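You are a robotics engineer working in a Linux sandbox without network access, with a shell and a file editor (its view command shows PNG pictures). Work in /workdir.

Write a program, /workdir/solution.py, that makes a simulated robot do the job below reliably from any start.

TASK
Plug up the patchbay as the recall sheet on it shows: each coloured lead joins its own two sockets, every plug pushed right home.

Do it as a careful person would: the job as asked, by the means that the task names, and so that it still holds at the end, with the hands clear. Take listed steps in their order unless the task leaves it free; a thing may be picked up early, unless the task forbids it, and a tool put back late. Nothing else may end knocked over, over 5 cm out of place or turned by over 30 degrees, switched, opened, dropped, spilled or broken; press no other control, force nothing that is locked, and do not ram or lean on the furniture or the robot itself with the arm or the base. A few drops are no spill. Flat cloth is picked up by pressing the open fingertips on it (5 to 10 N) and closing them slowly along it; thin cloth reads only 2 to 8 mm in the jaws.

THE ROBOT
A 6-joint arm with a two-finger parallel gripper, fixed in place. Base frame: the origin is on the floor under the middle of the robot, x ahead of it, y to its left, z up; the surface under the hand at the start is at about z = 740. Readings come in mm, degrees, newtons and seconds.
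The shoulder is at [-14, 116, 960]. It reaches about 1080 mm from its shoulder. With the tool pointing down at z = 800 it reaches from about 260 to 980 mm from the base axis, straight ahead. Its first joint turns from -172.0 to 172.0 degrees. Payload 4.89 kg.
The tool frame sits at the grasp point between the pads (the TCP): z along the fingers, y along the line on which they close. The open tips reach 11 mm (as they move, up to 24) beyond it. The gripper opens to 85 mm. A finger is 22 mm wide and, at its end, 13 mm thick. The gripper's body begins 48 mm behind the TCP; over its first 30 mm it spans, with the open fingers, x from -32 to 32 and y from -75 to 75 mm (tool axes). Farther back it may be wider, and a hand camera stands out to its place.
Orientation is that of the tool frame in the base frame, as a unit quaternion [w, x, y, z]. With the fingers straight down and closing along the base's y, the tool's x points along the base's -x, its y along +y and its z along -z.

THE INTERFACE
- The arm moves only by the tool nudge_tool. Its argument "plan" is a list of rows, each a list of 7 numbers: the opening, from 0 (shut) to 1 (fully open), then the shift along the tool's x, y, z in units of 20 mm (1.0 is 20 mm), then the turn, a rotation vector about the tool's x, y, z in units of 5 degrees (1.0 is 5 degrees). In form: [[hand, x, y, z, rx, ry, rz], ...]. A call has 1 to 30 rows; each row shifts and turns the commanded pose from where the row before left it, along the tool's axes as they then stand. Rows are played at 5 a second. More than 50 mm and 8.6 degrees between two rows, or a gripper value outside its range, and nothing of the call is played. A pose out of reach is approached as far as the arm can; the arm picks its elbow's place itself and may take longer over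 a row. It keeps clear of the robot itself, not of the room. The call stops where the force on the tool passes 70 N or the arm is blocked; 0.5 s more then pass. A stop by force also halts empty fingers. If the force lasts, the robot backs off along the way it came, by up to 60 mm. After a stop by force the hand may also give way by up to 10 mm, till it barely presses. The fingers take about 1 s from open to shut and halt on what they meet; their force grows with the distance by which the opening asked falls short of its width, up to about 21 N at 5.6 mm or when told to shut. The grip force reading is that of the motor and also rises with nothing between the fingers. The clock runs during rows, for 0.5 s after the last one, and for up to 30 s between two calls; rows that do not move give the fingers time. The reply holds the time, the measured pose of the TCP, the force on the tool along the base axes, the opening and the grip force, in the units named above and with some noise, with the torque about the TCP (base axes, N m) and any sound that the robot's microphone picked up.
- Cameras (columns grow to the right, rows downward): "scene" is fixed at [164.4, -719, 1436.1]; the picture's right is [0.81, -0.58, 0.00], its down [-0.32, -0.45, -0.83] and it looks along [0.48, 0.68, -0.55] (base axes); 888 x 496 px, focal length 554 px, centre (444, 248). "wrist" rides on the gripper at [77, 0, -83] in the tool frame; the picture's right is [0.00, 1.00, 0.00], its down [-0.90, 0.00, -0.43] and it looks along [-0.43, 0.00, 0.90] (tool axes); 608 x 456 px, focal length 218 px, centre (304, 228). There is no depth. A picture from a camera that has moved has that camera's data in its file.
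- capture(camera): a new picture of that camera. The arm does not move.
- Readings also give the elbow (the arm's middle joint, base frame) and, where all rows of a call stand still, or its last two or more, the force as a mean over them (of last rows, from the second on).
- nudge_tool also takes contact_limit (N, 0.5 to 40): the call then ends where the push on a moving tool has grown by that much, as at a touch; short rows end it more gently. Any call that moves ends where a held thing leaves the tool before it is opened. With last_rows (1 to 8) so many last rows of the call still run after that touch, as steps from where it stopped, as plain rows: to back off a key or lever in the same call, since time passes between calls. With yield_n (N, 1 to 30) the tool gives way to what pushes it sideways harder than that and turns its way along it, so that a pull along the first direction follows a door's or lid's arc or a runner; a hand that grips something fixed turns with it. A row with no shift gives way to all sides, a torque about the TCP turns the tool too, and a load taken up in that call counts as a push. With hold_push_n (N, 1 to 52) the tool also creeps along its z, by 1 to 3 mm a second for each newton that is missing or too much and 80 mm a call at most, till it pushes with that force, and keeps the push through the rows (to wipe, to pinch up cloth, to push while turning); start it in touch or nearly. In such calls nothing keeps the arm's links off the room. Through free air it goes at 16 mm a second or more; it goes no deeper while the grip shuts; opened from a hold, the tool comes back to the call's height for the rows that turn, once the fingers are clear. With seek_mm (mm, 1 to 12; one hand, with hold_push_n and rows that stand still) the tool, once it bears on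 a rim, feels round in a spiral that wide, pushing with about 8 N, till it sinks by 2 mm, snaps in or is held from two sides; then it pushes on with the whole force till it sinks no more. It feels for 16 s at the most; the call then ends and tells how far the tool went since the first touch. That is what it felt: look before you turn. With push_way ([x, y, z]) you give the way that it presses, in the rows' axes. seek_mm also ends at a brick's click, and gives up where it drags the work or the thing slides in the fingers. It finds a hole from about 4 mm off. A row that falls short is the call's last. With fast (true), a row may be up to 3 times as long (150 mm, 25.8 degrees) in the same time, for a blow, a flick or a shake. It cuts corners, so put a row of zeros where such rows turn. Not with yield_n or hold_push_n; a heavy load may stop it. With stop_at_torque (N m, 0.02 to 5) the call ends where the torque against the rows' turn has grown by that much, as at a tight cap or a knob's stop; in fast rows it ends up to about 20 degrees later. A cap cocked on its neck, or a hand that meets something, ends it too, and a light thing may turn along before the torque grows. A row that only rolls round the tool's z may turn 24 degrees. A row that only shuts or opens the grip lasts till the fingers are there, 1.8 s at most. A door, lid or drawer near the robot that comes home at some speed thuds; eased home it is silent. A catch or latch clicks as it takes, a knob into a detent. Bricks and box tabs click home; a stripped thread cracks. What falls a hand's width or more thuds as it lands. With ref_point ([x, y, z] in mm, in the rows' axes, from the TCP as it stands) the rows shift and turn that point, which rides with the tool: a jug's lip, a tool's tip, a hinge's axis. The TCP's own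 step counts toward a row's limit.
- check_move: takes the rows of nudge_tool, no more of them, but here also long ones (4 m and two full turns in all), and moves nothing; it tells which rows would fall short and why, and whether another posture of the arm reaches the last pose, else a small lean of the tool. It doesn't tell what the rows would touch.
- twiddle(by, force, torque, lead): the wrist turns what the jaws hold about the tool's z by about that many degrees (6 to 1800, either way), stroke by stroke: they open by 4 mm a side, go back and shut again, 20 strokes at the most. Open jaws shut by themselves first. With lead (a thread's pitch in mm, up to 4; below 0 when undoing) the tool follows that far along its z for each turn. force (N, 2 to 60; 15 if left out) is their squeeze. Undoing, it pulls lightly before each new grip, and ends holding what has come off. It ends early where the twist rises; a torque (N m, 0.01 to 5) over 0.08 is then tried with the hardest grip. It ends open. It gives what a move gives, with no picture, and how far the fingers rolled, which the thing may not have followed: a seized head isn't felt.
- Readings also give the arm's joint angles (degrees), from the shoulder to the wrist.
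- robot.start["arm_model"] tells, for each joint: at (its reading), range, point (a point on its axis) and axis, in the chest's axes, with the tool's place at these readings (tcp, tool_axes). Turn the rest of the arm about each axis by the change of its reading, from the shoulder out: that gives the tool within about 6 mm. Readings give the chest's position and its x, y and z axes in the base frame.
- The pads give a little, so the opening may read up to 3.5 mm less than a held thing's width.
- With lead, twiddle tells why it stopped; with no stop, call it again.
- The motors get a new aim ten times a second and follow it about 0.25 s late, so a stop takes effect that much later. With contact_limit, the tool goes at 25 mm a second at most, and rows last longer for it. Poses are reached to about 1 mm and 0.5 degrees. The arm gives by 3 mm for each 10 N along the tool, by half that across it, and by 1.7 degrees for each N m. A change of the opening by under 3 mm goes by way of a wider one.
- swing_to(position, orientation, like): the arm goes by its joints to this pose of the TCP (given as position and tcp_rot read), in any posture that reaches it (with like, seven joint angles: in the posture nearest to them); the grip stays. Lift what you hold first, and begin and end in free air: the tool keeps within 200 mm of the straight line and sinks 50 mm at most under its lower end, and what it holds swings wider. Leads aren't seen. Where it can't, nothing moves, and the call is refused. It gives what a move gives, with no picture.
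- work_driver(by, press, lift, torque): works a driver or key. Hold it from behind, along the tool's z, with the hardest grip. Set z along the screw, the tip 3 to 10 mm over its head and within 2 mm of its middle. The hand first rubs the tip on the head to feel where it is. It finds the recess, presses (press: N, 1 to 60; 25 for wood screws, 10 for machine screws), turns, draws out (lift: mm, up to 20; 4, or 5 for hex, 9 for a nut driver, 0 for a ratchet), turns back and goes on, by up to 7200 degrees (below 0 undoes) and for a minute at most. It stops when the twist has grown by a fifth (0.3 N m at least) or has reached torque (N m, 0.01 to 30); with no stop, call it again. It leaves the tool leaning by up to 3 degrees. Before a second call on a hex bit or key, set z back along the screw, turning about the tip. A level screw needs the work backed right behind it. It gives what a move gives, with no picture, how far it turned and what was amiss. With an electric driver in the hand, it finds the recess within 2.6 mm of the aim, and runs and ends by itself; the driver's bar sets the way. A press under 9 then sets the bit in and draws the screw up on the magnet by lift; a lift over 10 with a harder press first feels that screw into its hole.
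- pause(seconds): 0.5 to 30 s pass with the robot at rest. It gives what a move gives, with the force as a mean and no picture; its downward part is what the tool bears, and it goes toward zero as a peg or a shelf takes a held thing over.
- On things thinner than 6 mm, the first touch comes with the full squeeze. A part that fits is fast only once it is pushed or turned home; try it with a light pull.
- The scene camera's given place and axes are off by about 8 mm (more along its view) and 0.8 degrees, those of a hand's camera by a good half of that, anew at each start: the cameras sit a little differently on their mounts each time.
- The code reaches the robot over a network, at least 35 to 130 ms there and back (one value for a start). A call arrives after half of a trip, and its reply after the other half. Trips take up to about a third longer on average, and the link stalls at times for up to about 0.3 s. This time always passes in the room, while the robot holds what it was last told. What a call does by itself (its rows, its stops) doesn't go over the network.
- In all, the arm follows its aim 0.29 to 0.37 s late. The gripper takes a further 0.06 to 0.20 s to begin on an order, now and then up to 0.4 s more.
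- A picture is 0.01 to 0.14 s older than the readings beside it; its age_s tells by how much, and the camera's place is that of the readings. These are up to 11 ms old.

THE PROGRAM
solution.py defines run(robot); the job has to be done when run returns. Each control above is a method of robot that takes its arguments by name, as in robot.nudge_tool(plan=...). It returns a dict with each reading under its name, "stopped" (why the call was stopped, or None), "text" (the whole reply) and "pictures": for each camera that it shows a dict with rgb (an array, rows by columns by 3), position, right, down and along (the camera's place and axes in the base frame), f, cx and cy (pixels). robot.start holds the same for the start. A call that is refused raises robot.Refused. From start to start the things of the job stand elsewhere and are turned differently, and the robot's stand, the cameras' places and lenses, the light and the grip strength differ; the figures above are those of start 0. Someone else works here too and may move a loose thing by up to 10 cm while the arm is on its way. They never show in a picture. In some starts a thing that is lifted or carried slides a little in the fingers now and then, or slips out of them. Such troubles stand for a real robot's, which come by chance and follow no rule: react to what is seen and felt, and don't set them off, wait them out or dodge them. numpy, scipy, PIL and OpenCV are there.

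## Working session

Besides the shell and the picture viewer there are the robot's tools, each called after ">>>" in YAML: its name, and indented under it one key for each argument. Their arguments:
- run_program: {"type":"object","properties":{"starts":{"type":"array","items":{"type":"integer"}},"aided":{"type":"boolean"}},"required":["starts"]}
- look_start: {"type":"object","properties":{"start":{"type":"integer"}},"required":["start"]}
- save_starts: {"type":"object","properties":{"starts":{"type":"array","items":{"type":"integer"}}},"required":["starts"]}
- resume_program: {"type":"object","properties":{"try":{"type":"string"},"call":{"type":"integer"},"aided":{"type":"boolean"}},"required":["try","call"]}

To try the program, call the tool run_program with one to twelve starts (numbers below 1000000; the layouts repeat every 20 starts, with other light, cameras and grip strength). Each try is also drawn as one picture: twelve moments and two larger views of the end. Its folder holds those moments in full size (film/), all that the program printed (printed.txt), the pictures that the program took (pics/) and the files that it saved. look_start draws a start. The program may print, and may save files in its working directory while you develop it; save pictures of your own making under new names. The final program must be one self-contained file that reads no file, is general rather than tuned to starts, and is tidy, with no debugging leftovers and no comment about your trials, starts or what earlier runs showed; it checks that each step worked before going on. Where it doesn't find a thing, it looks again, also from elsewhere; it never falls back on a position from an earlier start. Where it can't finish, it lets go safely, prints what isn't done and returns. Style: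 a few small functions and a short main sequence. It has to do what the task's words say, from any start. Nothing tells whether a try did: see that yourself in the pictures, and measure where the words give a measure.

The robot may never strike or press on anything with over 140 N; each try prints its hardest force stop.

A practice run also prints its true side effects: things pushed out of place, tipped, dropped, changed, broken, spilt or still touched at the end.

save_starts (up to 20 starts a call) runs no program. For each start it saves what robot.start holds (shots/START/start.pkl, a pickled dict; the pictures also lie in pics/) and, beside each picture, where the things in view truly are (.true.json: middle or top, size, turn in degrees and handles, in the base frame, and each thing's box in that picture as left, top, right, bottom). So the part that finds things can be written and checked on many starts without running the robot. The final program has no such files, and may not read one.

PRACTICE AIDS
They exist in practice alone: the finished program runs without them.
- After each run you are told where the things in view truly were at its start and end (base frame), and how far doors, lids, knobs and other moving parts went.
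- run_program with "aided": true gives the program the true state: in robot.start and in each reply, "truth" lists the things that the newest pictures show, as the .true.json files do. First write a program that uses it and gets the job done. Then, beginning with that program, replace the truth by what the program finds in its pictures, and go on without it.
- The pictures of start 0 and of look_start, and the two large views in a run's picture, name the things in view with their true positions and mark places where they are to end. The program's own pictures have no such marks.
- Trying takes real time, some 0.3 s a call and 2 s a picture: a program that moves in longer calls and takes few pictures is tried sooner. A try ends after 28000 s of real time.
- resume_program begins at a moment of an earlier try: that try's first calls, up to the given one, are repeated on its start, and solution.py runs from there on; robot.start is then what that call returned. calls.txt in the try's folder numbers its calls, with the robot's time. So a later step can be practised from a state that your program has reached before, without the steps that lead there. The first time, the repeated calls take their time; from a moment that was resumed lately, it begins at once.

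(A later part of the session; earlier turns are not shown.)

>>> run_program:
  starts: [440,441,442,443,444,445,446,447,448,449,450,451]

```text
start 440: the program ran to its end; ended at 848 s after 405 calls; force stops 0; side effects: none; picture: runs/047_start440/film.png
truly, at the start (base frame, mm): green patch lead middle [644.0, 296.0, 743.0]; green jack plug middle [772.0, 334.0, 747.0], turned -84.0 degrees; green jack plug middle [792.0, 292.0, 747.0], turned -84.0 degrees; red patch lead middle [574.0, 190.0, 743.0]; red jack plug middle [719.0, 222.0, 747.0], turned -86.0 degrees; red jack plug middle [706.0, 177.0, 747.0], turned -86.0 degrees; white patch lead middle [580.0, 95.0, 743.0]; white jack plug middle [713.0, 99.0, 747.0], turned -98.0 degrees; white jack plug middle [723.0, 53.0, 747.0], turned -98.0 degrees; yellow patch lead middle [587.0, 8.0, 743.0]; yellow jack plug middle [735.0, 8.0, 747.0], turned -98.0 degrees; yellow jack plug middle [713.0, -34.0, 747.0], turned -98.0 degrees; blue patch lead middle [573.0, -93.0, 743.0]; blue jack plug middle [706.0, -96.0, 747.0], turned -101.0 degrees; blue jack plug middle [713.0, -142.0, 747.0], turned -101.0 degrees; pink patch lead middle [593.0, -206.0, 743.0]
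truly, at the end (base frame, mm): green patch lead middle [677.0, 120.0, 802.0]; green jack plug middle [807.0, 99.0, 852.0], turned -89.0 degrees; green jack plug middle [807.0, 124.0, 802.0], turned -89.0 degrees; red patch lead middle [676.0, 84.0, 799.0]; red jack plug middle [807.0, 150.0, 852.0], turned -89.0 degrees; red jack plug middle [809.0, 21.0, 802.0], turned -89.0 degrees; white patch lead middle [675.0, 51.0, 810.0]; white jack plug middle [808.0, 47.0, 852.0], turned -89.0 degrees; white jack plug middle [808.0, 72.0, 802.0], turned -89.0 degrees; yellow patch lead middle [681.0, -42.0, 789.0]; yellow jack plug middle [809.0, -5.0, 852.0], turned -89.0 degrees; yellow jack plug middle [810.0, -83.0, 802.0], turned -89.0 degrees; blue patch lead middle [690.0, -127.0, 800.0]; blue jack plug middle [812.0, -187.0, 802.0], turned -89.0 degrees; blue jack plug middle [810.0, -58.0, 852.0], turned -88.0 degrees; pink patch lead middle [680.0, -88.0, 794.0]
Every lead is plugged as the sheet shows.

start 441: the program ran to its end; ended at 840 s after 411 calls; force stops 0; side effects: none; picture: runs/047_start441/film.png
truly, at the start (base frame, mm): green patch lead middle [534.0, 254.0, 745.0]; green jack plug middle [664.0, 288.0, 747.0], turned -82.0 degrees; green jack plug middle [680.0, 253.0, 747.0], turned -83.0 degrees; red patch lead middle [512.0, 193.0, 745.0]; red jack plug middle [654.0, 176.0, 747.0], turned -109.0 degrees; red jack plug middle [640.0, 139.0, 747.0], turned -103.0 degrees; white patch lead middle [484.0, 24.0, 743.0]; white jack plug middle [612.0, 62.0, 747.0], turned -83.0 degrees; white jack plug middle [632.0, 20.0, 747.0], turned -83.0 degrees; yellow patch lead middle [490.0, -51.0, 743.0]; yellow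 jack plug middle [638.0, -43.0, 747.0], turned -95.0 degrees; yellow jack plug middle [619.0, -86.0, 747.0], turned -95.0 degrees; blue patch lead middle [481.0, -164.0, 743.0]; blue jack plug middle [611.0, -136.0, 747.0], turned -88.0 degrees; blue jack plug middle [628.0, -179.0, 747.0], turned -88.0 degrees; pink patch lead middle [444.0, -295.0, 744.0]
truly, at the end (base frame, mm): green patch lead middle [570.0, 64.0, 799.0]; green jack plug middle [698.0, 34.0, 852.0], turned -92.0 degrees; green jack plug middle [698.0, 60.0, 802.0], turned -91.0 degrees; red patch lead middle [573.0, 31.0, 795.0]; red jack plug middle [696.0, -44.0, 802.0], turned 89.0 degrees; red jack plug middle [699.0, 86.0, 852.0], turned -91.0 degrees; white patch lead middle [563.0, -7.0, 810.0]; white jack plug middle [697.0, -18.0, 852.0], turned -92.0 degrees; white jack plug middle [697.0, 8.0, 802.0], turned -91.0 degrees; yellow patch lead middle [566.0, -102.0, 789.0]; yellow jack plug middle [696.0, -70.0, 852.0], turned -91.0 degrees; yellow jack plug middle [694.0, -148.0, 802.0], turned -91.0 degrees; blue patch lead middle [571.0, -187.0, 803.0]; blue jack plug middle [692.0, -251.0, 802.0], turned -92.0 degrees; blue jack plug middle [694.0, -122.0, 852.0], turned -91.0 degrees; pink patch lead middle [566.0, -144.0, 789.0]
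Every lead is plugged as the sheet shows.

start 442: the program ran to its end; ended at 838 s after 401 calls; force stops 0; side effects: none; picture: runs/047_start442/film.png
truly, at the start (base frame, mm): green patch lead middle [453.0, 204.0, 743.0]; green jack plug middle [577.0, 249.0, 747.0], turned -80.0 degrees; green jack plug middle [601.0, 209.0, 747.0], turned -80.0 degrees; red patch lead middle [387.0, 122.0, 743.0]; red jack plug middle [534.0, 142.0, 747.0], turned -91.0 degrees; red jack plug middle [518.0, 98.0, 747.0], turned -91.0 degrees; white patch lead middle [369.0, 48.0, 743.0]; white jack plug middle [505.0, 59.0, 747.0], turned -90.0 degrees; white jack plug middle [509.0, 30.0, 747.0], turned -86.0 degrees; yellow patch lead middle [432.0, -66.0, 745.0]; yellow jack plug middle [579.0, -65.0, 747.0], turned 93.0 degrees; yellow jack plug middle [551.0, -109.0, 749.0], turned 64.0 degrees; blue patch lead middle [418.0, -138.0, 743.0]; blue jack plug middle [551.0, -135.0, 747.0], turned -99.0 degrees; blue jack plug middle [560.0, -180.0, 747.0], turned -99.0 degrees; pink patch lead middle [398.0, -225.0, 743.0]
truly, at the end (base frame, mm): green patch lead middle [554.0, 75.0, 809.0]; green jack plug middle [680.0, 32.0, 852.0], turned -98.0 degrees; green jack plug middle [684.0, 57.0, 802.0], turned -97.0 degrees; red patch lead middle [558.0, 46.0, 807.0]; red jack plug middle [671.0, -46.0, 802.0], turned -98.0 degrees; red jack plug middle [687.0, 83.0, 852.0], turned -97.0 degrees; white patch lead middle [552.0, 28.0, 800.0]; white jack plug middle [674.0, -20.0, 852.0], turned -98.0 degrees; white jack plug middle [677.0, 6.0, 802.0], turned -97.0 degrees; yellow patch lead middle [532.0, -93.0, 831.0]; yellow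 jack plug middle [657.0, -149.0, 802.0], turned 82.0 degrees; yellow jack plug middle [667.0, -72.0, 852.0], turned 83.0 degrees; blue patch lead middle [531.0, -172.0, 806.0]; blue jack plug middle [644.0, -252.0, 802.0], turned -98.0 degrees; blue jack plug middle [660.0, -123.0, 852.0], turned -97.0 degrees; pink patch lead middle [539.0, -81.0, 821.0]
Every lead is plugged as the sheet shows.

start 443: the program ran to its end; ended at 855 s after 409 calls; force stops 0; side effects: none; picture: runs/047_start443/film.png
truly, at the start (base frame, mm): green patch lead middle [506.0, 226.0, 743.0]; green jack plug middle [635.0, 198.0, 747.0], turned -112.0 degrees; green jack plug middle [634.0, 151.0, 747.0], turned -112.0 degrees; red patch lead middle [407.0, 41.0, 743.0]; red jack plug middle [552.0, 71.0, 747.0], turned -87.0 degrees; red jack plug middle [539.0, 26.0, 747.0], turned -87.0 degrees; white patch lead middle [449.0, -36.0, 743.0]; white jack plug middle [582.0, -37.0, 747.0], turned -100.0 degrees; white jack plug middle [589.0, -83.0, 747.0], turned -100.0 degrees; yellow patch lead middle [392.0, -223.0, 743.0]; yellow jack plug middle [516.0, -139.0, 747.0], turned -63.0 degrees; yellow jack plug middle [513.0, -175.0, 747.0], turned -58.0 degrees; blue patch lead middle [445.0, -324.0, 747.0]; blue jack plug middle [568.0, -278.0, 747.0], turned 115.0 degrees; blue jack plug middle [585.0, -317.0, 749.0], turned 85.0 degrees; pink patch lead middle [412.0, -338.0, 743.0]
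truly, at the end (base frame, mm): green patch lead middle [531.0, -59.0, 799.0]; green jack plug middle [660.0, -71.0, 852.0], turned -91.0 degrees; green jack plug middle [660.0, -45.0, 802.0], turned -90.0 degrees; red patch lead middle [528.0, -80.0, 800.0]; red jack plug middle [660.0, -19.0, 852.0], turned -90.0 degrees; red jack plug middle [660.0, -149.0, 802.0], turned -90.0 degrees; white patch lead middle [526.0, -115.0, 810.0]; white jack plug middle [660.0, -123.0, 852.0], turned -91.0 degrees; white jack plug middle [660.0, -97.0, 802.0], turned -90.0 degrees; yellow patch lead middle [530.0, -209.0, 789.0]; yellow jack plug middle [660.0, -175.0, 852.0], turned -90.0 degrees; yellow jack plug middle [659.0, -253.0, 802.0], turned -90.0 degrees; blue patch lead middle [535.0, -279.0, 813.0]; blue jack plug middle [659.0, -227.0, 852.0], turned 90.0 degrees; blue jack plug middle [659.0, -357.0, 802.0], turned 89.0 degrees; pink patch lead middle [532.0, -254.0, 789.0]
Every lead is plugged as the sheet shows.

start 444: the program ran to its end; ended at 840 s after 419 calls; force stops 0; side effects: none; picture: runs/047_start444/film.png
truly, at the start (base frame, mm): green patch lead middle [712.0, 128.0, 743.0]; green jack plug middle [823.0, 200.0, 747.0], turned -66.0 degrees; green jack plug middle [856.0, 167.0, 747.0], turned -66.0 degrees; red patch lead middle [615.0, 32.0, 743.0]; red jack plug middle [749.0, 95.0, 747.0], turned -70.0 degrees; red jack plug middle [744.0, 56.0, 747.0], turned -71.0 degrees; white patch lead middle [668.0, -34.0, 743.0]; white jack plug middle [795.0, 5.0, 747.0], turned -83.0 degrees; white jack plug middle [816.0, -37.0, 747.0], turned -83.0 degrees; yellow patch lead middle [612.0, -156.0, 744.0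]; yellow jack plug middle [745.0, -87.0, 747.0], turned -71.0 degrees; yellow jack plug middle [741.0, -135.0, 747.0], turned -72.0 degrees; blue patch lead middle [630.0, -195.0, 745.0]; blue jack plug middle [762.0, -183.0, 747.0], turned -91.0 degrees; blue jack plug middle [775.0, -220.0, 747.0], turned -92.0 degrees; pink patch lead middle [654.0, -299.0, 743.0]
truly, at the end (base frame, mm): green patch lead middle [734.0, -28.0, 802.0]; green jack plug middle [866.0, -33.0, 852.0], turned -89.0 degrees; green jack plug middle [865.0, -7.0, 802.0], turned -88.0 degrees; red patch lead middle [733.0, -50.0, 805.0]; red jack plug middle [865.0, 19.0, 852.0], turned -88.0 degrees; red jack plug middle [868.0, -111.0, 802.0], turned -89.0 degrees; white patch lead middle [736.0, -61.0, 804.0]; white jack plug middle [867.0, -85.0, 852.0], turned -89.0 degrees; white jack plug middle [867.0, -59.0, 802.0], turned -88.0 degrees; yellow patch lead middle [744.0, -158.0, 802.0]; yellow jack plug middle [870.0, -215.0, 802.0], turned -89.0 degrees; yellow jack plug middle [868.0, -137.0, 852.0], turned -88.0 degrees; blue patch lead middle [741.0, -256.0, 799.0]; blue jack plug middle [873.0, -319.0, 802.0], turned 91.0 degrees; blue jack plug middle [870.0, -189.0, 852.0], turned 91.0 degrees; pink patch lead middle [742.0, -223.0, 792.0]
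Every lead is plugged as the sheet shows.

start 445: the program ran to its end; ended at 1022 s after 519 calls; force stops 0; side effects: none; picture: runs/047_start445/film.png
truly, at the start (base frame, mm): green patch lead middle [651.0, 100.0, 743.0]; green jack plug middle [757.0, 173.0, 747.0], turned -57.0 degrees; green jack plug middle [794.0, 145.0, 747.0], turned -57.0 degrees; red patch lead middle [517.0, 15.0, 743.0]; red jack plug middle [658.0, 61.0, 747.0], turned -80.0 degrees; red jack plug middle [650.0, 15.0, 747.0], turned -80.0 degrees; white patch lead middle [533.0, -72.0, 743.0]; white jack plug middle [663.0, -46.0, 747.0], turned -89.0 degrees; white jack plug middle [680.0, -90.0, 747.0], turned -89.0 degrees; yellow patch lead middle [543.0, -199.0, 743.0]; yellow jack plug middle [685.0, -154.0, 747.0], turned -80.0 degrees; yellow jack plug middle [676.0, -200.0, 747.0], turned -80.0 degrees; blue patch lead middle [530.0, -277.0, 743.0]; blue jack plug middle [662.0, -255.0, 747.0], turned -90.0 degrees; blue jack plug middle [677.0, -299.0, 747.0], turned -90.0 degrees; pink patch lead middle [505.0, -372.0, 745.0]
truly, at the end (base frame, mm): green patch lead middle [625.0, 3.0, 792.0]; green jack plug middle [755.0, 3.0, 802.0], turned -91.0 degrees; green jack plug middle [754.0, -23.0, 852.0], turned -91.0 degrees; red patch lead middle [634.0, -9.0, 814.0]; red jack plug middle [752.0, -101.0, 802.0], turned -91.0 degrees; red jack plug middle [756.0, 29.0, 852.0], turned -92.0 degrees; white patch lead middle [625.0, -37.0, 806.0]; white jack plug middle [753.0, -75.0, 852.0], turned -92.0 degrees; white jack plug middle [754.0, -49.0, 802.0], turned -91.0 degrees; yellow patch lead middle [622.0, -157.0, 788.0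]; yellow jack plug middle [752.0, -127.0, 852.0], turned -91.0 degrees; yellow jack plug middle [750.0, -205.0, 802.0], turned -91.0 degrees; blue patch lead middle [633.0, -220.0, 807.0]; blue jack plug middle [751.0, -179.0, 852.0], turned -92.0 degrees; blue jack plug middle [747.0, -309.0, 802.0], turned -92.0 degrees; pink patch lead middle [623.0, -199.0, 788.0]
Every lead is plugged as the sheet shows.

start 446: the program ran to its end; ended at 854 s after 422 calls; force stops 0; side effects: none; picture: runs/047_start446/film.png
truly, at the start (base frame, mm): green patch lead middle [522.0, 305.0, 743.0]; green jack plug middle [655.0, 312.0, 747.0], turned -97.0 degrees; green jack plug middle [666.0, 267.0, 747.0], turned -97.0 degrees; red patch lead middle [487.0, 161.0, 743.0]; red jack plug middle [635.0, 158.0, 747.0], turned -99.0 degrees; red jack plug middle [613.0, 117.0, 747.0], turned -99.0 degrees; white patch lead middle [424.0, 6.0, 743.0]; white jack plug middle [549.0, 51.0, 747.0], turned -80.0 degrees; white jack plug middle [573.0, 10.0, 747.0], turned -80.0 degrees; yellow patch lead middle [433.0, -93.0, 743.0]; yellow jack plug middle [577.0, -55.0, 747.0], turned -83.0 degrees; yellow jack plug middle [566.0, -101.0, 747.0], turned -83.0 degrees; blue patch lead middle [444.0, -162.0, 743.0]; blue jack plug middle [576.0, -148.0, 747.0], turned -94.0 degrees; blue jack plug middle [589.0, -193.0, 747.0], turned -94.0 degrees; pink patch lead middle [448.0, -237.0, 743.0]
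truly, at the end (base frame, mm): green patch lead middle [620.0, 89.0, 792.0]; green jack plug middle [743.0, 81.0, 852.0], turned -99.0 degrees; green jack plug middle [747.0, 107.0, 802.0], turned -99.0 degrees; red patch lead middle [620.0, 107.0, 799.0]; red jack plug middle [731.0, 4.0, 802.0], turned -99.0 degrees; red jack plug middle [751.0, 133.0, 852.0], turned -99.0 degrees; white patch lead middle [612.0, 61.0, 792.0]; white jack plug middle [735.0, 30.0, 852.0], turned -99.0 degrees; white jack plug middle [739.0, 55.0, 802.0], turned -98.0 degrees; yellow patch lead middle [607.0, -25.0, 790.0]; yellow jack plug middle [727.0, -22.0, 852.0], turned -98.0 degrees; yellow jack plug middle [715.0, -98.0, 802.0], turned -99.0 degrees; blue patch lead middle [583.0, -106.0, 796.0]; blue jack plug middle [719.0, -73.0, 852.0], turned -99.0 degrees; blue jack plug middle [699.0, -201.0, 802.0], turned -99.0 degrees; pink patch lead middle [594.0, -70.0, 790.0]
Every lead is plugged as the sheet shows.

start 447: the program ran to its end; ended at 898 s after 430 calls; force stops 0; side effects: none; picture: runs/047_start447/film.png
truly, at the start (base frame, mm): green patch lead middle [566.0, 95.0, 746.0]; green jack plug middle [671.0, 171.0, 747.0], turned -67.0 degrees; green jack plug middle [708.0, 142.0, 747.0], turned -62.0 degrees; red patch lead middle [545.0, 70.0, 744.0]; red jack plug middle [693.0, 79.0, 747.0], turned -96.0 degrees; red jack plug middle [673.0, 30.0, 747.0], turned -97.0 degrees; white patch lead middle [505.0, -68.0, 743.0]; white jack plug middle [638.0, -55.0, 747.0], turned -94.0 degrees; white jack plug middle [650.0, -100.0, 747.0], turned -94.0 degrees; yellow patch lead middle [507.0, -134.0, 743.0]; yellow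 jack plug middle [654.0, -149.0, 747.0], turned -104.0 degrees; yellow jack plug middle [628.0, -187.0, 747.0], turned -104.0 degrees; blue patch lead middle [514.0, -219.0, 743.0]; blue jack plug middle [644.0, -243.0, 747.0], turned -110.0 degrees; blue jack plug middle [644.0, -290.0, 747.0], turned -110.0 degrees; pink patch lead middle [532.0, -372.0, 743.0]
truly, at the end (base frame, mm): green patch lead middle [631.0, 5.0, 808.0]; green jack plug middle [763.0, -16.0, 852.0], turned -92.0 degrees; green jack plug middle [764.0, 10.0, 802.0], turned -91.0 degrees; red patch lead middle [641.0, -25.0, 807.0]; red jack plug middle [765.0, 36.0, 852.0], turned 89.0 degrees; red jack plug middle [761.0, -94.0, 802.0], turned 88.0 degrees; white patch lead middle [634.0, -41.0, 799.0]; white jack plug middle [762.0, -68.0, 852.0], turned -92.0 degrees; white jack plug middle [763.0, -42.0, 802.0], turned -91.0 degrees; yellow patch lead middle [630.0, -151.0, 789.0]; yellow jack plug middle [760.0, -120.0, 852.0], turned -92.0 degrees; yellow jack plug middle [758.0, -198.0, 802.0], turned -92.0 degrees; blue patch lead middle [638.0, -215.0, 808.0]; blue jack plug middle [759.0, -172.0, 852.0], turned -91.0 degrees; blue jack plug middle [755.0, -301.0, 802.0], turned -92.0 degrees; pink patch lead middle [631.0, -192.0, 788.0]
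Every lead is plugged as the sheet shows.

start 448: the program ran to its end; ended at 867 s after 431 calls; force stops 0; side effects: none; picture: runs/047_start448/film.png
truly, at the start (base frame, mm): green patch lead middle [668.0, 276.0, 743.0]; green jack plug middle [777.0, 351.0, 747.0], turned -65.0 degrees; green jack plug middle [810.0, 318.0, 747.0], turned -65.0 degrees; red patch lead middle [602.0, 132.0, 744.0]; red jack plug middle [733.0, 200.0, 747.0], turned -70.0 degrees; red jack plug middle [732.0, 160.0, 747.0], turned -69.0 degrees; white patch lead middle [618.0, 102.0, 746.0]; white jack plug middle [747.0, 90.0, 747.0], turned -104.0 degrees; white jack plug middle [759.0, 57.0, 747.0], turned -101.0 degrees; yellow patch lead middle [594.0, 26.0, 743.0]; yellow jack plug middle [741.0, 10.0, 747.0], turned -105.0 degrees; yellow jack plug middle [714.0, -29.0, 747.0], turned -105.0 degrees; blue patch lead middle [585.0, -110.0, 743.0]; blue jack plug middle [714.0, -79.0, 747.0], turned -86.0 degrees; blue jack plug middle [733.0, -122.0, 747.0], turned -86.0 degrees; pink patch lead middle [585.0, -154.0, 747.0]
truly, at the end (base frame, mm): green patch lead middle [731.0, 113.0, 802.0]; green jack plug middle [860.0, 84.0, 852.0], turned -96.0 degrees; green jack plug middle [863.0, 110.0, 802.0], turned -95.0 degrees; red patch lead middle [732.0, 96.0, 818.0]; red jack plug middle [852.0, 7.0, 802.0], turned -96.0 degrees; red jack plug middle [865.0, 136.0, 852.0], turned 82.0 degrees; white patch lead middle [725.0, 64.0, 806.0]; white jack plug middle [855.0, 33.0, 852.0], turned -96.0 degrees; white jack plug middle [857.0, 58.0, 802.0], turned -95.0 degrees; yellow patch lead middle [718.0, -41.0, 789.0]; yellow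 jack plug middle [850.0, -19.0, 852.0], turned -96.0 degrees; yellow jack plug middle [842.0, -97.0, 802.0], turned -96.0 degrees; blue patch lead middle [721.0, -107.0, 805.0]; blue jack plug middle [845.0, -71.0, 852.0], turned 85.0 degrees; blue jack plug middle [832.0, -200.0, 802.0], turned 84.0 degrees; pink patch lead middle [717.0, -93.0, 806.0]
Every lead is plugged as the sheet shows.

start 449: the program ran to its end; ended at 863 s after 442 calls; force stops 0; side effects: none; picture: runs/047_start449/film.png
truly, at the start (base frame, mm): green patch lead middle [407.0, 282.0, 743.0]; green jack plug middle [540.0, 289.0, 747.0], turned -97.0 degrees; green jack plug middle [551.0, 243.0, 747.0], turned -97.0 degrees; red patch lead middle [431.0, 172.0, 743.0]; red jack plug middle [579.0, 190.0, 747.0], turned -91.0 degrees; red jack plug middle [562.0, 147.0, 747.0], turned -91.0 degrees; white patch lead middle [427.0, 100.0, 743.0]; white jack plug middle [560.0, 114.0, 747.0], turned -94.0 degrees; white jack plug middle [572.0, 68.0, 747.0], turned -94.0 degrees; yellow patch lead middle [393.0, 36.0, 743.0]; yellow jack plug middle [538.0, 3.0, 747.0], turned -111.0 degrees; yellow jack plug middle [507.0, -32.0, 747.0], turned -111.0 degrees; blue patch lead middle [427.0, -88.0, 743.0]; blue jack plug middle [560.0, -88.0, 747.0], turned -100.0 degrees; blue jack plug middle [568.0, -134.0, 747.0], turned -100.0 degrees; pink patch lead middle [396.0, -201.0, 743.0]
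truly, at the end (base frame, mm): green patch lead middle [505.0, 30.0, 802.0]; green jack plug middle [638.0, 33.0, 852.0], turned -84.0 degrees; green jack plug middle [635.0, 59.0, 802.0], turned -83.0 degrees; red patch lead middle [507.0, 4.0, 804.0]; red jack plug middle [631.0, 84.0, 852.0], turned -83.0 degrees; red jack plug middle [647.0, -45.0, 802.0], turned -83.0 degrees; white patch lead middle [511.0, -9.0, 803.0]; white jack plug middle [644.0, -19.0, 852.0], turned -84.0 degrees; white jack plug middle [641.0, 7.0, 802.0], turned -83.0 degrees; yellow patch lead middle [533.0, -118.0, 791.0]; yellow jack plug middle [650.0, -71.0, 852.0], turned 97.0 degrees; yellow jack plug middle [659.0, -148.0, 802.0], turned 96.0 degrees; blue patch lead middle [544.0, -207.0, 805.0]; blue jack plug middle [671.0, -251.0, 802.0], turned -84.0 degrees; blue jack plug middle [656.0, -122.0, 852.0], turned -83.0 degrees; pink patch lead middle [530.0, -161.0, 793.0]
Every lead is plugged as the sheet shows.

start 450: the program ran to its end; ended at 1137 s after 570 calls; force stops 0; side effects: none; picture: runs/047_start450/film.png
truly, at the start (base frame, mm): green patch lead middle [577.0, 304.0, 743.0]; green jack plug middle [710.0, 302.0, 747.0], turned -101.0 degrees; green jack plug middle [717.0, 256.0, 747.0], turned -101.0 degrees; red patch lead middle [544.0, 140.0, 745.0]; red jack plug middle [686.0, 188.0, 747.0], turned -78.0 degrees; red jack plug middle [675.0, 145.0, 747.0], turned -78.0 degrees; white patch lead middle [488.0, 89.0, 745.0]; white jack plug middle [619.0, 99.0, 747.0], turned -93.0 degrees; white jack plug middle [634.0, 57.0, 747.0], turned -95.0 degrees; yellow patch lead middle [541.0, -30.0, 743.0]; yellow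 jack plug middle [683.0, 16.0, 747.0], turned -80.0 degrees; yellow jack plug middle [674.0, -30.0, 747.0], turned -80.0 degrees; blue patch lead middle [510.0, -126.0, 743.0]; blue jack plug middle [644.0, -96.0, 747.0], turned -84.0 degrees; blue jack plug middle [654.0, -138.0, 747.0], turned -86.0 degrees; pink patch lead middle [516.0, -202.0, 743.0]
truly, at the end (base frame, mm): green patch lead middle [608.0, 31.0, 803.0]; green jack plug middle [741.0, 32.0, 852.0], turned -85.0 degrees; green jack plug middle [737.0, 57.0, 802.0], turned -84.0 degrees; red patch lead middle [609.0, 6.0, 805.0]; red jack plug middle [736.0, 83.0, 852.0], turned -85.0 degrees; red jack plug middle [748.0, -46.0, 802.0], turned -85.0 degrees; white patch lead middle [613.0, -9.0, 802.0]; white jack plug middle [746.0, -20.0, 852.0], turned -85.0 degrees; white jack plug middle [743.0, 6.0, 802.0], turned -84.0 degrees; yellow patch lead middle [627.0, -133.0, 790.0]; yellow jack plug middle [750.0, -72.0, 852.0], turned -85.0 degrees; yellow jack plug middle [758.0, -150.0, 802.0], turned -85.0 degrees; blue patch lead middle [631.0, -198.0, 801.0]; blue jack plug middle [767.0, -253.0, 802.0], turned 95.0 degrees; blue jack plug middle [755.0, -124.0, 852.0], turned 95.0 degrees; pink patch lead middle [625.0, -148.0, 796.0]
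Every lead is plugged as the sheet shows.

start 451: the program ran to its end; ended at 976 s after 497 calls; force stops 0; side effects: none; picture: runs/047_start451/film.png
truly, at the start (base frame, mm): green patch lead middle [402.0, 121.0, 744.0]; green jack plug middle [508.0, 196.0, 747.0], turned -65.0 degrees; green jack plug middle [547.0, 166.0, 747.0], turned -69.0 degrees; red patch lead middle [420.0, 73.0, 745.0]; red jack plug middle [570.0, 80.0, 747.0], turned -92.0 degrees; red jack plug middle [548.0, 41.0, 747.0], turned -94.0 degrees; white patch lead middle [379.0, -45.0, 743.0]; white jack plug middle [507.0, -12.0, 747.0], turned -85.0 degrees; white jack plug middle [527.0, -54.0, 747.0], turned -85.0 degrees; yellow patch lead middle [392.0, -112.0, 743.0]; yellow jack plug middle [540.0, -105.0, 747.0], turned -96.0 degrees; yellow jack plug middle [519.0, -147.0, 747.0], turned -96.0 degrees; blue patch lead middle [411.0, -197.0, 743.0]; blue jack plug middle [544.0, -190.0, 747.0], turned -97.0 degrees; blue jack plug middle [554.0, -236.0, 747.0], turned -97.0 degrees; pink patch lead middle [401.0, -320.0, 743.0]
truly, at the end (base frame, mm): green patch lead middle [518.0, 36.0, 810.0]; green jack plug middle [650.0, 10.0, 852.0], turned -94.0 degrees; green jack plug middle [652.0, 36.0, 802.0], turned -93.0 degrees; red patch lead middle [527.0, 6.0, 808.0]; red jack plug middle [653.0, 62.0, 852.0], turned 87.0 degrees; red jack plug middle [645.0, -68.0, 802.0], turned 86.0 degrees; white patch lead middle [521.0, -7.0, 797.0]; white jack plug middle [647.0, -42.0, 852.0], turned -94.0 degrees; white jack plug middle [648.0, -16.0, 802.0], turned -93.0 degrees; yellow patch lead middle [512.0, -120.0, 789.0]; yellow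 jack plug middle [643.0, -94.0, 852.0], turned -94.0 degrees; yellow jack plug middle [638.0, -171.0, 802.0], turned -94.0 degrees; blue patch lead middle [514.0, -204.0, 804.0]; blue jack plug middle [632.0, -275.0, 802.0], turned -94.0 degrees; blue jack plug middle [640.0, -146.0, 852.0], turned -93.0 degrees; pink patch lead middle [511.0, -164.0, 789.0]
Every lead is plugged as the sheet shows.
```

```bash
cd /workdir && python3 ends.py 047; cat ends.py; cmp solution.py tmp/final_047.py && echo same; for d in runs/047_*; do echo $d $(grep -c . $d/calls.txt) $(cat $d/printed.txt | head -3); done
```

```text
# ends.py RUN... : the last three close looks along the panel, for each start
import sys,glob,cv2,numpy as np
rows=[]
for a in sys.argv[1:]:
  for d in sorted(glob.glob('runs/%s*'%a)):
    pics=sorted(glob.glob(d+'/pics/*wrist.png'),key=lambda p:int(p.split('/')[-1].split('_')[0]))[-3:][::-1]
    ims=[cv2.imread(p)[::-1,::-1][130:330,100:520] for p in pics]
    im=np.ascontiguousarray(np.hstack(ims)); cv2.putText(im,d[5:],(5,192),0,0.6,(0,255,255),2); rows.append(im)
cv2.imwrite('tmp/a.png',np.vstack(rows))
same
runs/047_start440 405 Every lead is plugged as the sheet shows.
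runs/047_start441 411 Every lead is plugged as the sheet shows.
runs/047_start442 401 Every lead is plugged as the sheet shows.
runs/047_start443 409 Every lead is plugged as the sheet shows.
runs/047_start444 419 Every lead is plugged as the sheet shows.
runs/047_start445 519 Every lead is plugged as the sheet shows.
runs/047_start446 422 Every lead is plugged as the sheet shows.
runs/047_start447 430 Every lead is plugged as the sheet shows.
runs/047_start448 431 Every lead is plugged as the sheet shows.
runs/047_start449 442 Every lead is plugged as the sheet shows.
runs/047_start450 570 Every lead is plugged as the sheet shows.
runs/047_start451 497 Every lead is plugged as the sheet shows.
```

View /workdir/tmp/a.png

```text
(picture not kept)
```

```bash
cd /workdir && cmp solution.py tmp/final_047.py && echo same; head -30 runs/047_start450/calls.txt; ls runs/047_start450; ls runs/047_start450/pics | head -8; ls runs/047_start450/pics | wc -l; cat pm.py
```

```text
same
1 2.1 s nudge_tool
2 2.2 s capture
3 7.0 s nudge_tool
4 7.0 s capture
5 9.1 s nudge_tool
6 9.2 s capture
7 12.1 s nudge_tool
8 12.1 s capture
9 14.4 s nudge_tool
10 14.5 s capture
11 17.5 s nudge_tool
12 17.5 s capture
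13 20.3 s nudge_tool
14 20.3 s capture
15 23.1 s nudge_tool
16 23.1 s capture
17 31.9 s nudge_tool
18 31.9 s capture
19 33.8 s nudge_tool
20 33.8 s capture
21 38.2 s nudge_tool
22 38.2 s capture
23 41.0 s nudge_tool
24 44.2 s nudge_tool
25 45.1 s nudge_tool
26 46.4 s nudge_tool
27 49.1 s nudge_tool
28 51.4 s nudge_tool
29 52.9 s nudge_tool
30 54.0 s nudge_tool
calls.txt
film
film.png
pics
printed.txt
solution.py
000_scene.json
000_scene.png
000_wrist.json
000_wrist.png
002_wrist.json
002_wrist.png
005_wrist.json
005_wrist.png
254
import sys,glob,cv2,numpy as np
# pm.py run cols scale call...  (call numbers as in log: nearest capture at or before)
run=glob.glob('runs/%s*'%sys.argv[1])[0]; cols=int(sys.argv[2]); sc=float(sys.argv[3])
caps=[int(l.split()[0]) for l in open(run+'/calls.txt') if 'capture' in l]
pics=[p for p in sorted(glob.glob(run+'/pics/*.png'),key=lambda p:int(p.split('/')[-1].split('_')[0])) if not p.split('/')[-1].startswith('000')]
caps=caps[-len(pics):]
ims=[]
for a in sys.argv[4:]:
    i=max(k for k,c in enumerate(caps) if c<=int(a)); im=cv2.imread(pics[i])
    if 'wrist' in pics[i]: im=np.ascontiguousarray(im[::-1,::-1][(0 if a.startswith('+') else 100):])
    else: im=cv2.resize(im,(608,340),interpolation=cv2.INTER_AREA)
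    im=cv2.resize(im,None,fx=sc,fy=sc,interpolation=cv2.INTER_CUBIC if sc>1 else cv2.INTER_AREA)
    cv2.putText(im,str(caps[i]),(5,18),0,0.6,(0,255,255),2); ims.append(im)
H=max(i.shape[0] for i in ims); W=max(i.shape[1] for i in ims)
ims=[np.pad(i,((0,H-i.shape[0]+2),(0,W-i.shape[1]+2),(0,0))) for i in ims]
while len(ims)%cols: ims.append(ims[0]*0)
cv2.imwrite('tmp/a.png',np.vstack([np.hstack(ims[i:i+cols]) for i in range(0,len(ims),cols)]))
```

```bash
cd /workdir && sed -n 1,60p solution.py; grep -n "#" solution.py | cut -c1-150
```

```text
"""Plug up the patchbay as its recall sheet shows.

The hand camera finds the rack and reads the sheet. Then, socket by socket, the hand takes a plug by its barrel, sees
how it sits in the fingers and pushes it in until it snaps home. A lead that lies under others is drawn clear first.
Lengths are in mm, angles in degrees and forces in N.
"""
from functools import cache
from itertools import pairwise, takewhile

import cv2
import numpy as np
from scipy import ndimage
from scipy.optimize import least_squares, linear_sum_assignment
from scipy.spatial.transform import Rotation

UP = np.array([0.0, 0.0, 1.0])

# The patchbay: two staggered rows of eight sockets, each row beside a light label strip.
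PITCH, ROW_GAP, LOW_ROW = 52.0, 50.0, 62.5
SOCKETS = np.array([[0.0, PITCH * (3.75 - i - 0.5 * low), LOW_ROW + ROW_GAP * (1 - low)]
                    for low in (0, 1) for i in range(8)])


def turn(axis, degrees):
    return Rotation.from_euler(axis, degrees, degrees=True).as_matrix()


def wrap(degrees):
    return (degrees + 180) % 360 - 180


def patch_of(xs, ys):
    """The points of a level grid, as offsets."""
    return np.array([(x, y, 0) for x in xs for y in ys], float)


def tool_rot(yaw, tilt):
    """The tool heading `yaw`, its fingers swung forward from straight down by `tilt`."""
    return turn("z", yaw) @ turn("y", -tilt) @ np.diag([-1.0, 1.0, -1.0])


class View:
    """A picture with its camera; `mount` corrects the camera's given place and axes."""

    def __init__(self, picture, mount=np.zeros(6)):
        self.picture, self.rgb, self.f = picture, picture["rgb"], picture["f"]
        axes = np.column_stack([picture[k] for k in ("right", "down", "along")])
        self.eye = picture["position"] + axes @ mount[:3]
        self.axes = axes @ Rotation.from_rotvec(mount[3:], degrees=True).as_matrix()
        self.centre = np.array([picture["cx"], picture["cy"]]) - 0.5
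        self.yaw = np.degrees(np.arctan2(-axes[0, 0], axes[1, 0]))

    def pixel(self, points):
        q = (points - self.eye) @ self.axes
        return self.centre + self.f * q[..., :2] / np.maximum(q[..., 2:], 1e-3)

    def sample(self, image, points):
        uv = self.pixel(points).astype(np.float32)
        return cv2.remap(image, uv[..., 0], uv[..., 1], cv2.INTER_LINEAR)

18:# The patchbay: two staggered rows of eight sockets, each row beside a light label strip.
142:# The leads' hues and how far they may stray; the white lead has none.
147:# A plug along its axis, from the middle of its coloured barrel, and the barrel's radius.
193:        self.hue = np.where(clipped[..., 0] & (hue > 270), np.maximum(hue, 320), hue)  # glaring pink reads as purple
196:        self.around = np.minimum(self.median(51), np.maximum(shade, 205)) + 1  # on glare, white shows by its shadow
256:# Spots, as for skin(), on the coloured barrel, the black boot, the cable, and where the colour must not show.
299:# Points on the edges of a plug's colour, as for skin(), each with its way out along and across the axis.
388:# The hand's forward tilt on a plug, its sideways lean under a taken socket, and its openings round a plug.
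390:# Where a plug sits in the hand, in level axes at the TCP, and the corners of the hand in its own axes.
394:# The least distance of the wrist from the shoulder that keeps the arm clear of the robot's body.
514:# How far from the panel the loops of plugged leads reach.
558:# Heights of a plug over the table: carried past the sockets, and with its whole lead hanging free.
560:# The bother from which a plug counts as blocked, and the gap from which it counts as not home.
786:        if self.holds_plug() and self.has_room(back, arm.rot):  # its tip may lie under another lead
829:        if grip.colour == "white" and 2 < seen.rise - grip.rise < 10:  # its shaded front may look too far forward
870:            if arm.snaps > snaps and arm.force @ inward > -10:  # stopped by the catch, short of the very end
```

```bash
cd /workdir && cat runs/047_start450/pics/005_wrist.json; echo; cat > tmp/seq.py <<'EOF'
import sys,glob,json,numpy as np
for d in sorted(glob.glob('runs/047_*')):
    caps=[int(l.split()[0]) for l in open(d+'/calls.txt') if 'capture' in l]
    js=[p for p in sorted(glob.glob(d+'/pics/*wrist.json'),key=lambda p:int(p.split('/')[-1].split('_')[0])) if not p.split('/')[-1].startswith('000')]
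    caps=caps[-len(js):]
    out=[];prev=0
    for c,p in zip(caps,js):
        j=json.load(open(p)); z=j['position'][2]-740; t=np.degrees(np.arccos(-j['along'][2]))
        out.append((c,round(z),round(t)))
    print(d[-3:],len(out))
    if d[-3:] in sys.argv[1:]: print(' '.join('%d:%d/%d'%o for o in out))
EOF
python3 tmp/seq.py 445 450 451 442
```

```text
{"position": [539.3, -134.0, 914.0], "right": [-0.0994, 0.9951, 0.0004], "down": [0.0455, 0.0041, 0.999], "along": [0.994, 0.0992, -0.0456], "f": 218.2, "cx": 304.0, "cy": 228.0, "age_s": 0.114}
440 74
441 76
442 74
2:283/71 4:174/87 6:172/70 8:173/71 10:202/50 12:381/90 14:298/31 16:300/30 18:300/30 20:300/31 22:149/45 32:135/45 41:299/31 43:150/45 51:183/45 60:298/31 62:299/30 64:151/45 74:132/46 83:302/30 85:147/46 93:184/45 105:298/31 107:298/30 109:142/50 119:110/60 129:299/31 131:149/46 139:185/45 150:302/30 152:299/31 154:150/45 164:134/46 174:302/30 176:300/30 178:150/46 188:133/45 198:298/31 200:148/46 208:180/45 217:300/31 219:149/46 227:184/45 236:301/31 238:298/30 240:139/51 250:110/60 262:300/31 264:301/31 266:301/30 268:175/26 278:278/35 280:286/36 282:285/35 284:299/31 286:299/30 288:149/45 299:136/45 310:299/31 312:149/46 320:183/46 330:300/30 332:151/45 340:184/45 350:300/30 352:300/30 354:140/50 364:114/60 374:300/31 376:149/45 384:184/45 396:282/35 398:285/35 400:282/35
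443 75
444 82
445 107
2:284/71 4:171/87 6:174/71 8:176/71 10:202/51 12:381/90 14:300/31 16:300/31 18:298/31 20:300/30 22:149/45 32:135/45 43:299/31 45:149/45 53:184/46 62:298/31 64:301/30 66:146/45 76:134/45 87:300/31 89:148/46 97:181/46 109:300/31 111:299/30 113:139/51 123:109/60 132:302/31 134:146/46 136:299/30 151:298/31 153:148/46 155:301/30 164:281/36 166:285/35 168:280/35 170:298/30 172:300/30 174:178/25 181:282/36 183:281/35 185:281/36 187:302/30 189:300/30 191:178/26 201:281/34 203:282/35 205:283/36 207:299/31 209:299/30 211:149/45 213:300/31 225:280/35 227:282/36 229:284/36 231:300/31 233:300/30 235:299/30 237:176/26 248:280/36 250:280/36 252:284/35 254:300/31 256:147/46 264:184/46 275:300/31 277:299/30 279:148/46 289:134/46 298:298/31 300:297/30 302:149/45 312:134/46 320:298/31 322:148/45 330:180/46 339:299/31 341:149/45 349:183/46 360:297/31 362:300/30 364:140/51 375:114/60 385:300/31 387:299/30 389:148/45 399:133/45 411:298/31 413:147/46 421:184/46 430:299/31 432:150/45 443:282/36 445:282/36 447:284/36 449:298/30 451:148/46 459:184/46 470:298/31 472:301/31 474:139/51 484:112/60 495:300/31 497:147/46 505:182/46 514:280/36 516:283/36 518:281/35
446 80
447 81
448 83
449 84
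450 125
2:284/70 4:174/87 6:178/71 8:178/70 10:205/51 12:382/90 14:297/31 16:299/31 18:301/31 20:301/30 22:150/45 33:299/30 35:300/30 37:150/46 47:136/45 57:302/31 59:147/45 67:181/45 74:185/44 78:300/31 80:302/30 82:147/46 92:135/45 101:304/30 103:146/46 111:184/46 123:302/30 125:299/31 127:137/50 137:111/60 149:300/31 151:146/46 159:181/45 168:298/30 170:301/30 172:149/45 182:131/45 191:301/30 193:301/30 195:301/30 197:176/26 207:283/35 209:282/36 211:283/35 213:301/31 215:299/30 217:148/46 223:283/35 225:281/36 227:285/35 229:300/31 231:300/31 233:148/45 245:301/30 247:299/30 249:150/46 255:282/35 257:278/36 259:284/35 261:301/31 263:300/30 265:299/30 267:179/26 277:282/35 279:282/36 281:282/35 283:300/31 285:301/30 287:146/46 297:135/45 305:297/30 307:152/45 315:183/45 327:302/31 329:144/45 338:282/36 340:280/36 342:285/35 344:301/31 346:148/46 354:182/45 364:301/31 366:300/30 368:141/50 378:112/60 390:301/31 392:299/31 394:300/31 396:178/25 406:281/36 408:284/35 410:283/35 412:302/31 414:299/30 416:148/45 427:134/46 438:302/30 440:148/45 448:183/45 459:303/30 461:149/45 469:182/46 478:301/30 480:301/30 482:139/51 491:282/36 493:284/36 495:283/35 497:300/31 499:300/30 501:299/31 503:178/25 513:284/36 515:284/35 517:282/36 519:301/30 521:300/30 523:138/51 533:110/60 544:299/31 546:149/46 554:181/46 565:281/35 567:284/35 569:284/36
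451 105
2:283/70 4:164/87 6:167/70 8:169/70 10:195/51 12:381/90 14:300/31 16:300/30 18:299/30 20:301/30 22:149/45 32:134/46 44:301/30 46:149/45 54:182/46 58:300/30 64:282/35 66:284/35 68:282/36 70:300/30 72:282/36 74:148/45 82:180/45 90:299/31 92:300/30 94:149/46 104:132/45 114:300/30 116:148/45 124:184/45 134:300/31 136:300/30 138:300/30 140:178/26 150:282/35 152:282/36 154:283/35 156:299/31 158:298/31 160:140/50 172:300/31 174:298/30 176:140/50 182:283/35 184:282/35 186:283/36 188:299/30 190:301/30 192:300/30 194:179/26 204:285/35 206:282/36 208:283/35 210:299/31 212:301/30 214:137/51 225:111/60 236:299/30 238:149/45 246:182/46 257:303/30 259:299/30 261:150/45 271:133/46 279:301/31 281:300/30 283:148/46 293:135/45 304:299/30 306:148/46 314:183/45 322:300/31 324:147/45 332:182/45 341:302/31 343:299/30 345:139/51 355:110/60 364:299/31 366:299/30 368:302/30 370:179/25 380:280/35 382:285/35 384:282/35 386:299/31 388:298/30 390:149/46 401:133/46 410:301/30 412:148/46 420:182/46 429:301/30 431:148/46 439:183/45 449:299/31 451:301/31 453:138/50 463:111/60 473:300/30 475:149/46 483:182/45 492:282/35 494:283/35 496:284/36
```

```bash
cd /workdir && python3 pm.py 047_start450 4 0.62 +217 +223 +249 +255 +329 +338 +482 +491 && cp tmp/a.png tmp/r450.png && python3 pm.py 047_start451 4 0.62 +46 +54 +58 +64 +160 +172 +176 +182 && cp tmp/a.png tmp/r451.png && python3 pm.py 047_start445 4 0.62 +134 +136 +153 +155 +211 +213 +432 +449 && cp tmp/a.png tmp/r445.png && python3 -c "
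import cv2,numpy as np
cv2.imwrite('tmp/retry.png',np.vstack([cv2.imread('tmp/r%d.png'%s) for s in (445,450,451)]))"; sed -n '330,338p;482,491p' runs/047_start450/calls.txt | tr '\n' ';'; echo; sed -n '432,443p' runs/047_start445/calls.txt | tr '\n' ';'; echo;  sed -n '54,64p' runs/047_start451/calls.txt | tr '\n' ';'
```

```text
330 632.0 s nudge_tool;331 635.5 s nudge_tool;332 636.4 s nudge_tool;333 637.9 s nudge_tool;334 640.6 s nudge_tool;335 642.1 s nudge_tool;336 644.2 s nudge_tool;337 647.9 s nudge_tool;338 648.0 s capture;482 951.2 s capture;483 953.2 s nudge_tool;484 956.3 s nudge_tool;485 957.2 s nudge_tool;486 958.7 s nudge_tool;487 961.7 s nudge_tool;488 962.8 s nudge_tool;489 965.1 s nudge_tool;490 966.6 s nudge_tool;491 966.7 s capture;
432 841.1 s capture;433 843.0 s nudge_tool;434 846.4 s nudge_tool;435 847.2 s nudge_tool;436 848.7 s nudge_tool;437 851.4 s nudge_tool;438 853.9 s nudge_tool;439 855.3 s nudge_tool;440 856.4 s nudge_tool;441 858.2 s nudge_tool;442 861.9 s nudge_tool;443 862.0 s capture;
54 109.6 s capture;55 111.7 s nudge_tool;56 114.1 s nudge_tool;57 115.8 s nudge_tool;58 115.8 s capture;59 119.8 s nudge_tool;60 123.2 s nudge_tool;61 124.7 s nudge_tool;62 127.0 s nudge_tool;63 130.0 s nudge_tool;64 130.1 s capture;
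```

View /workdir/tmp/retry.png

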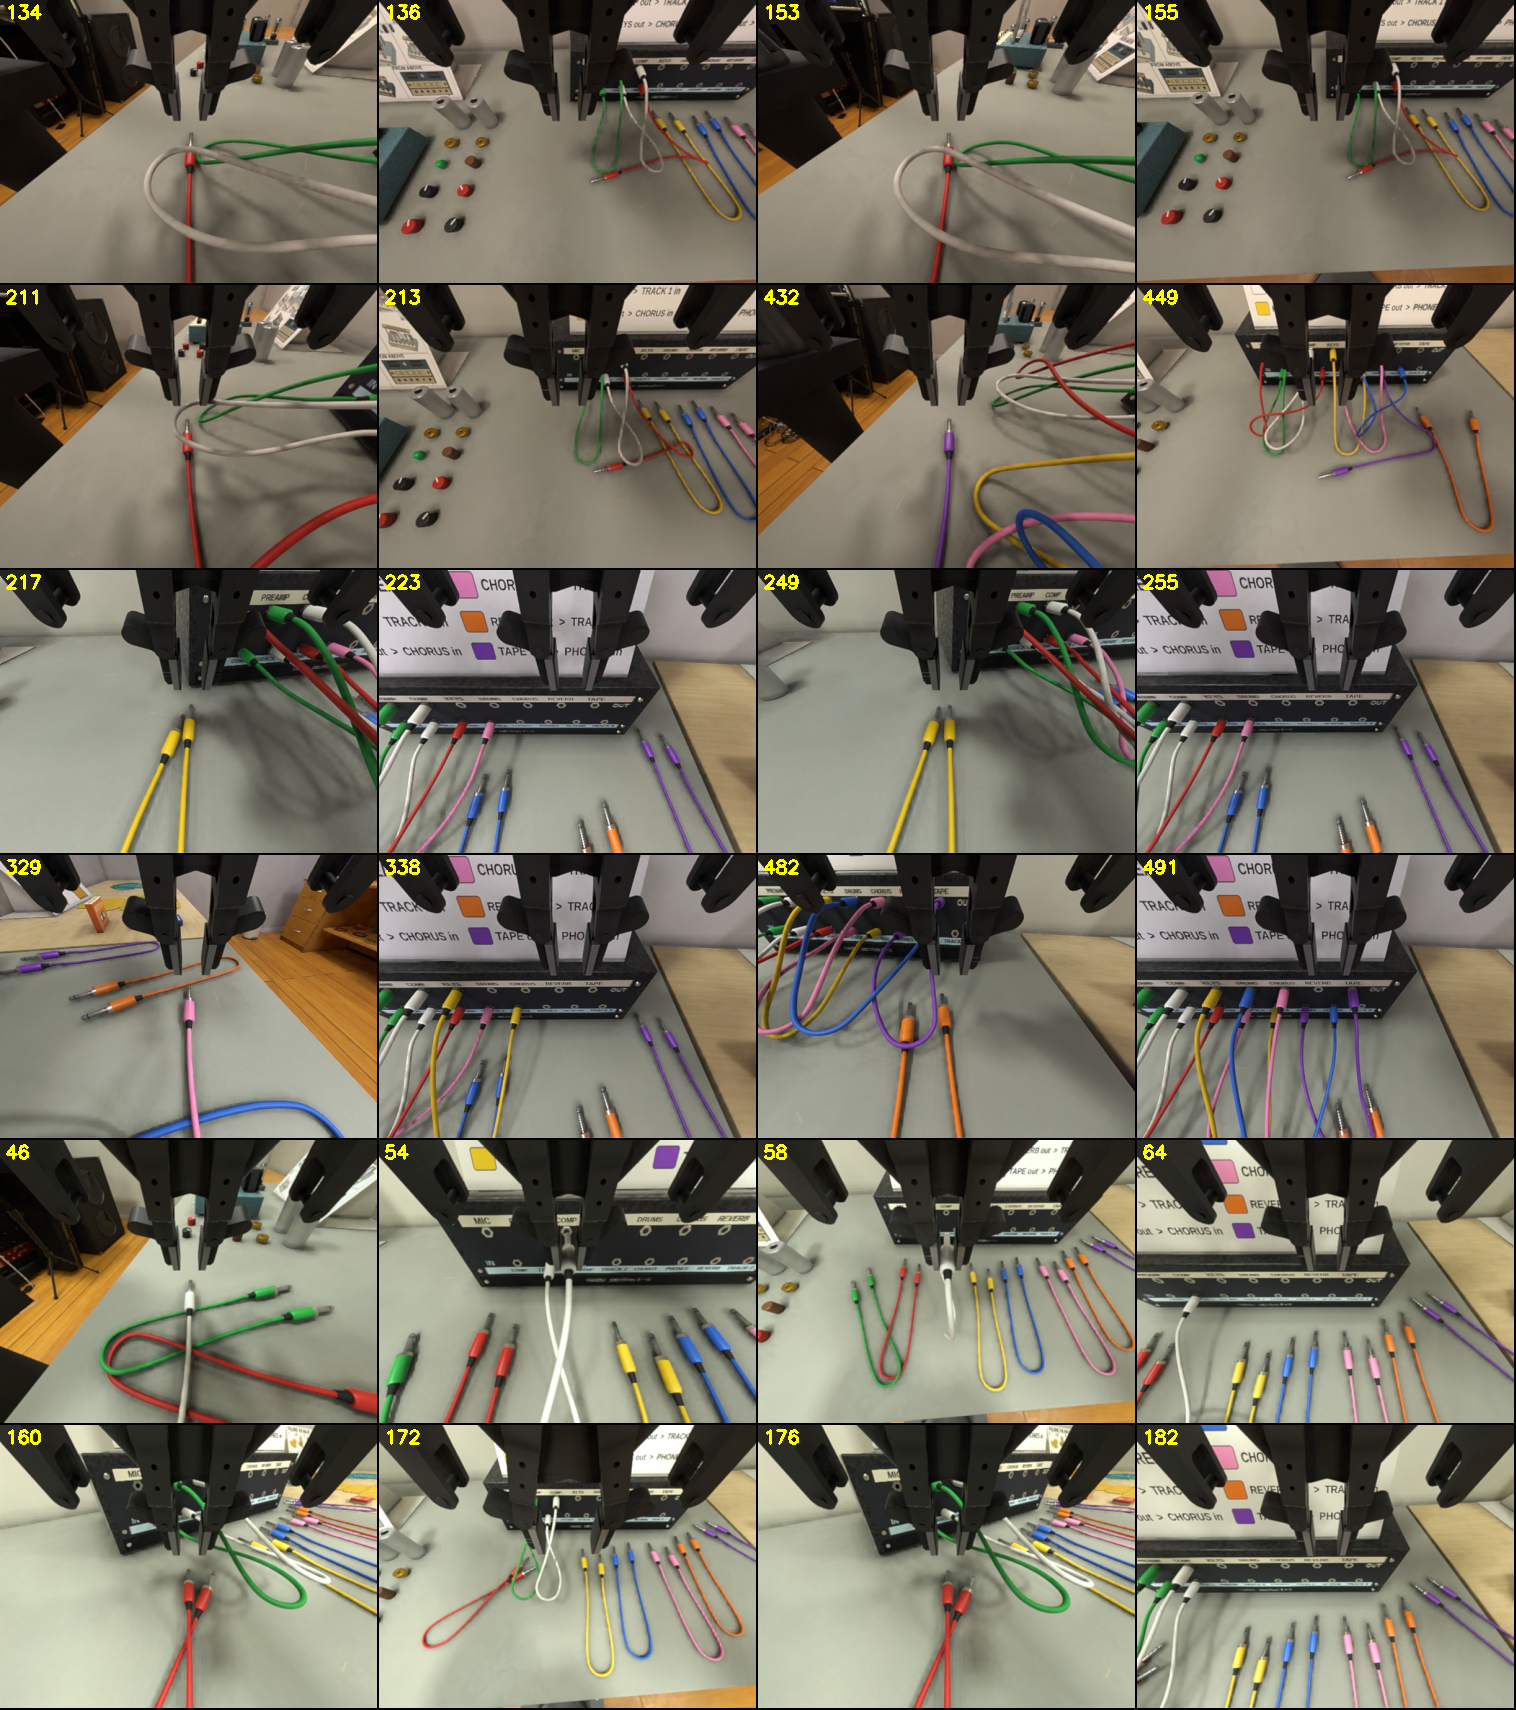

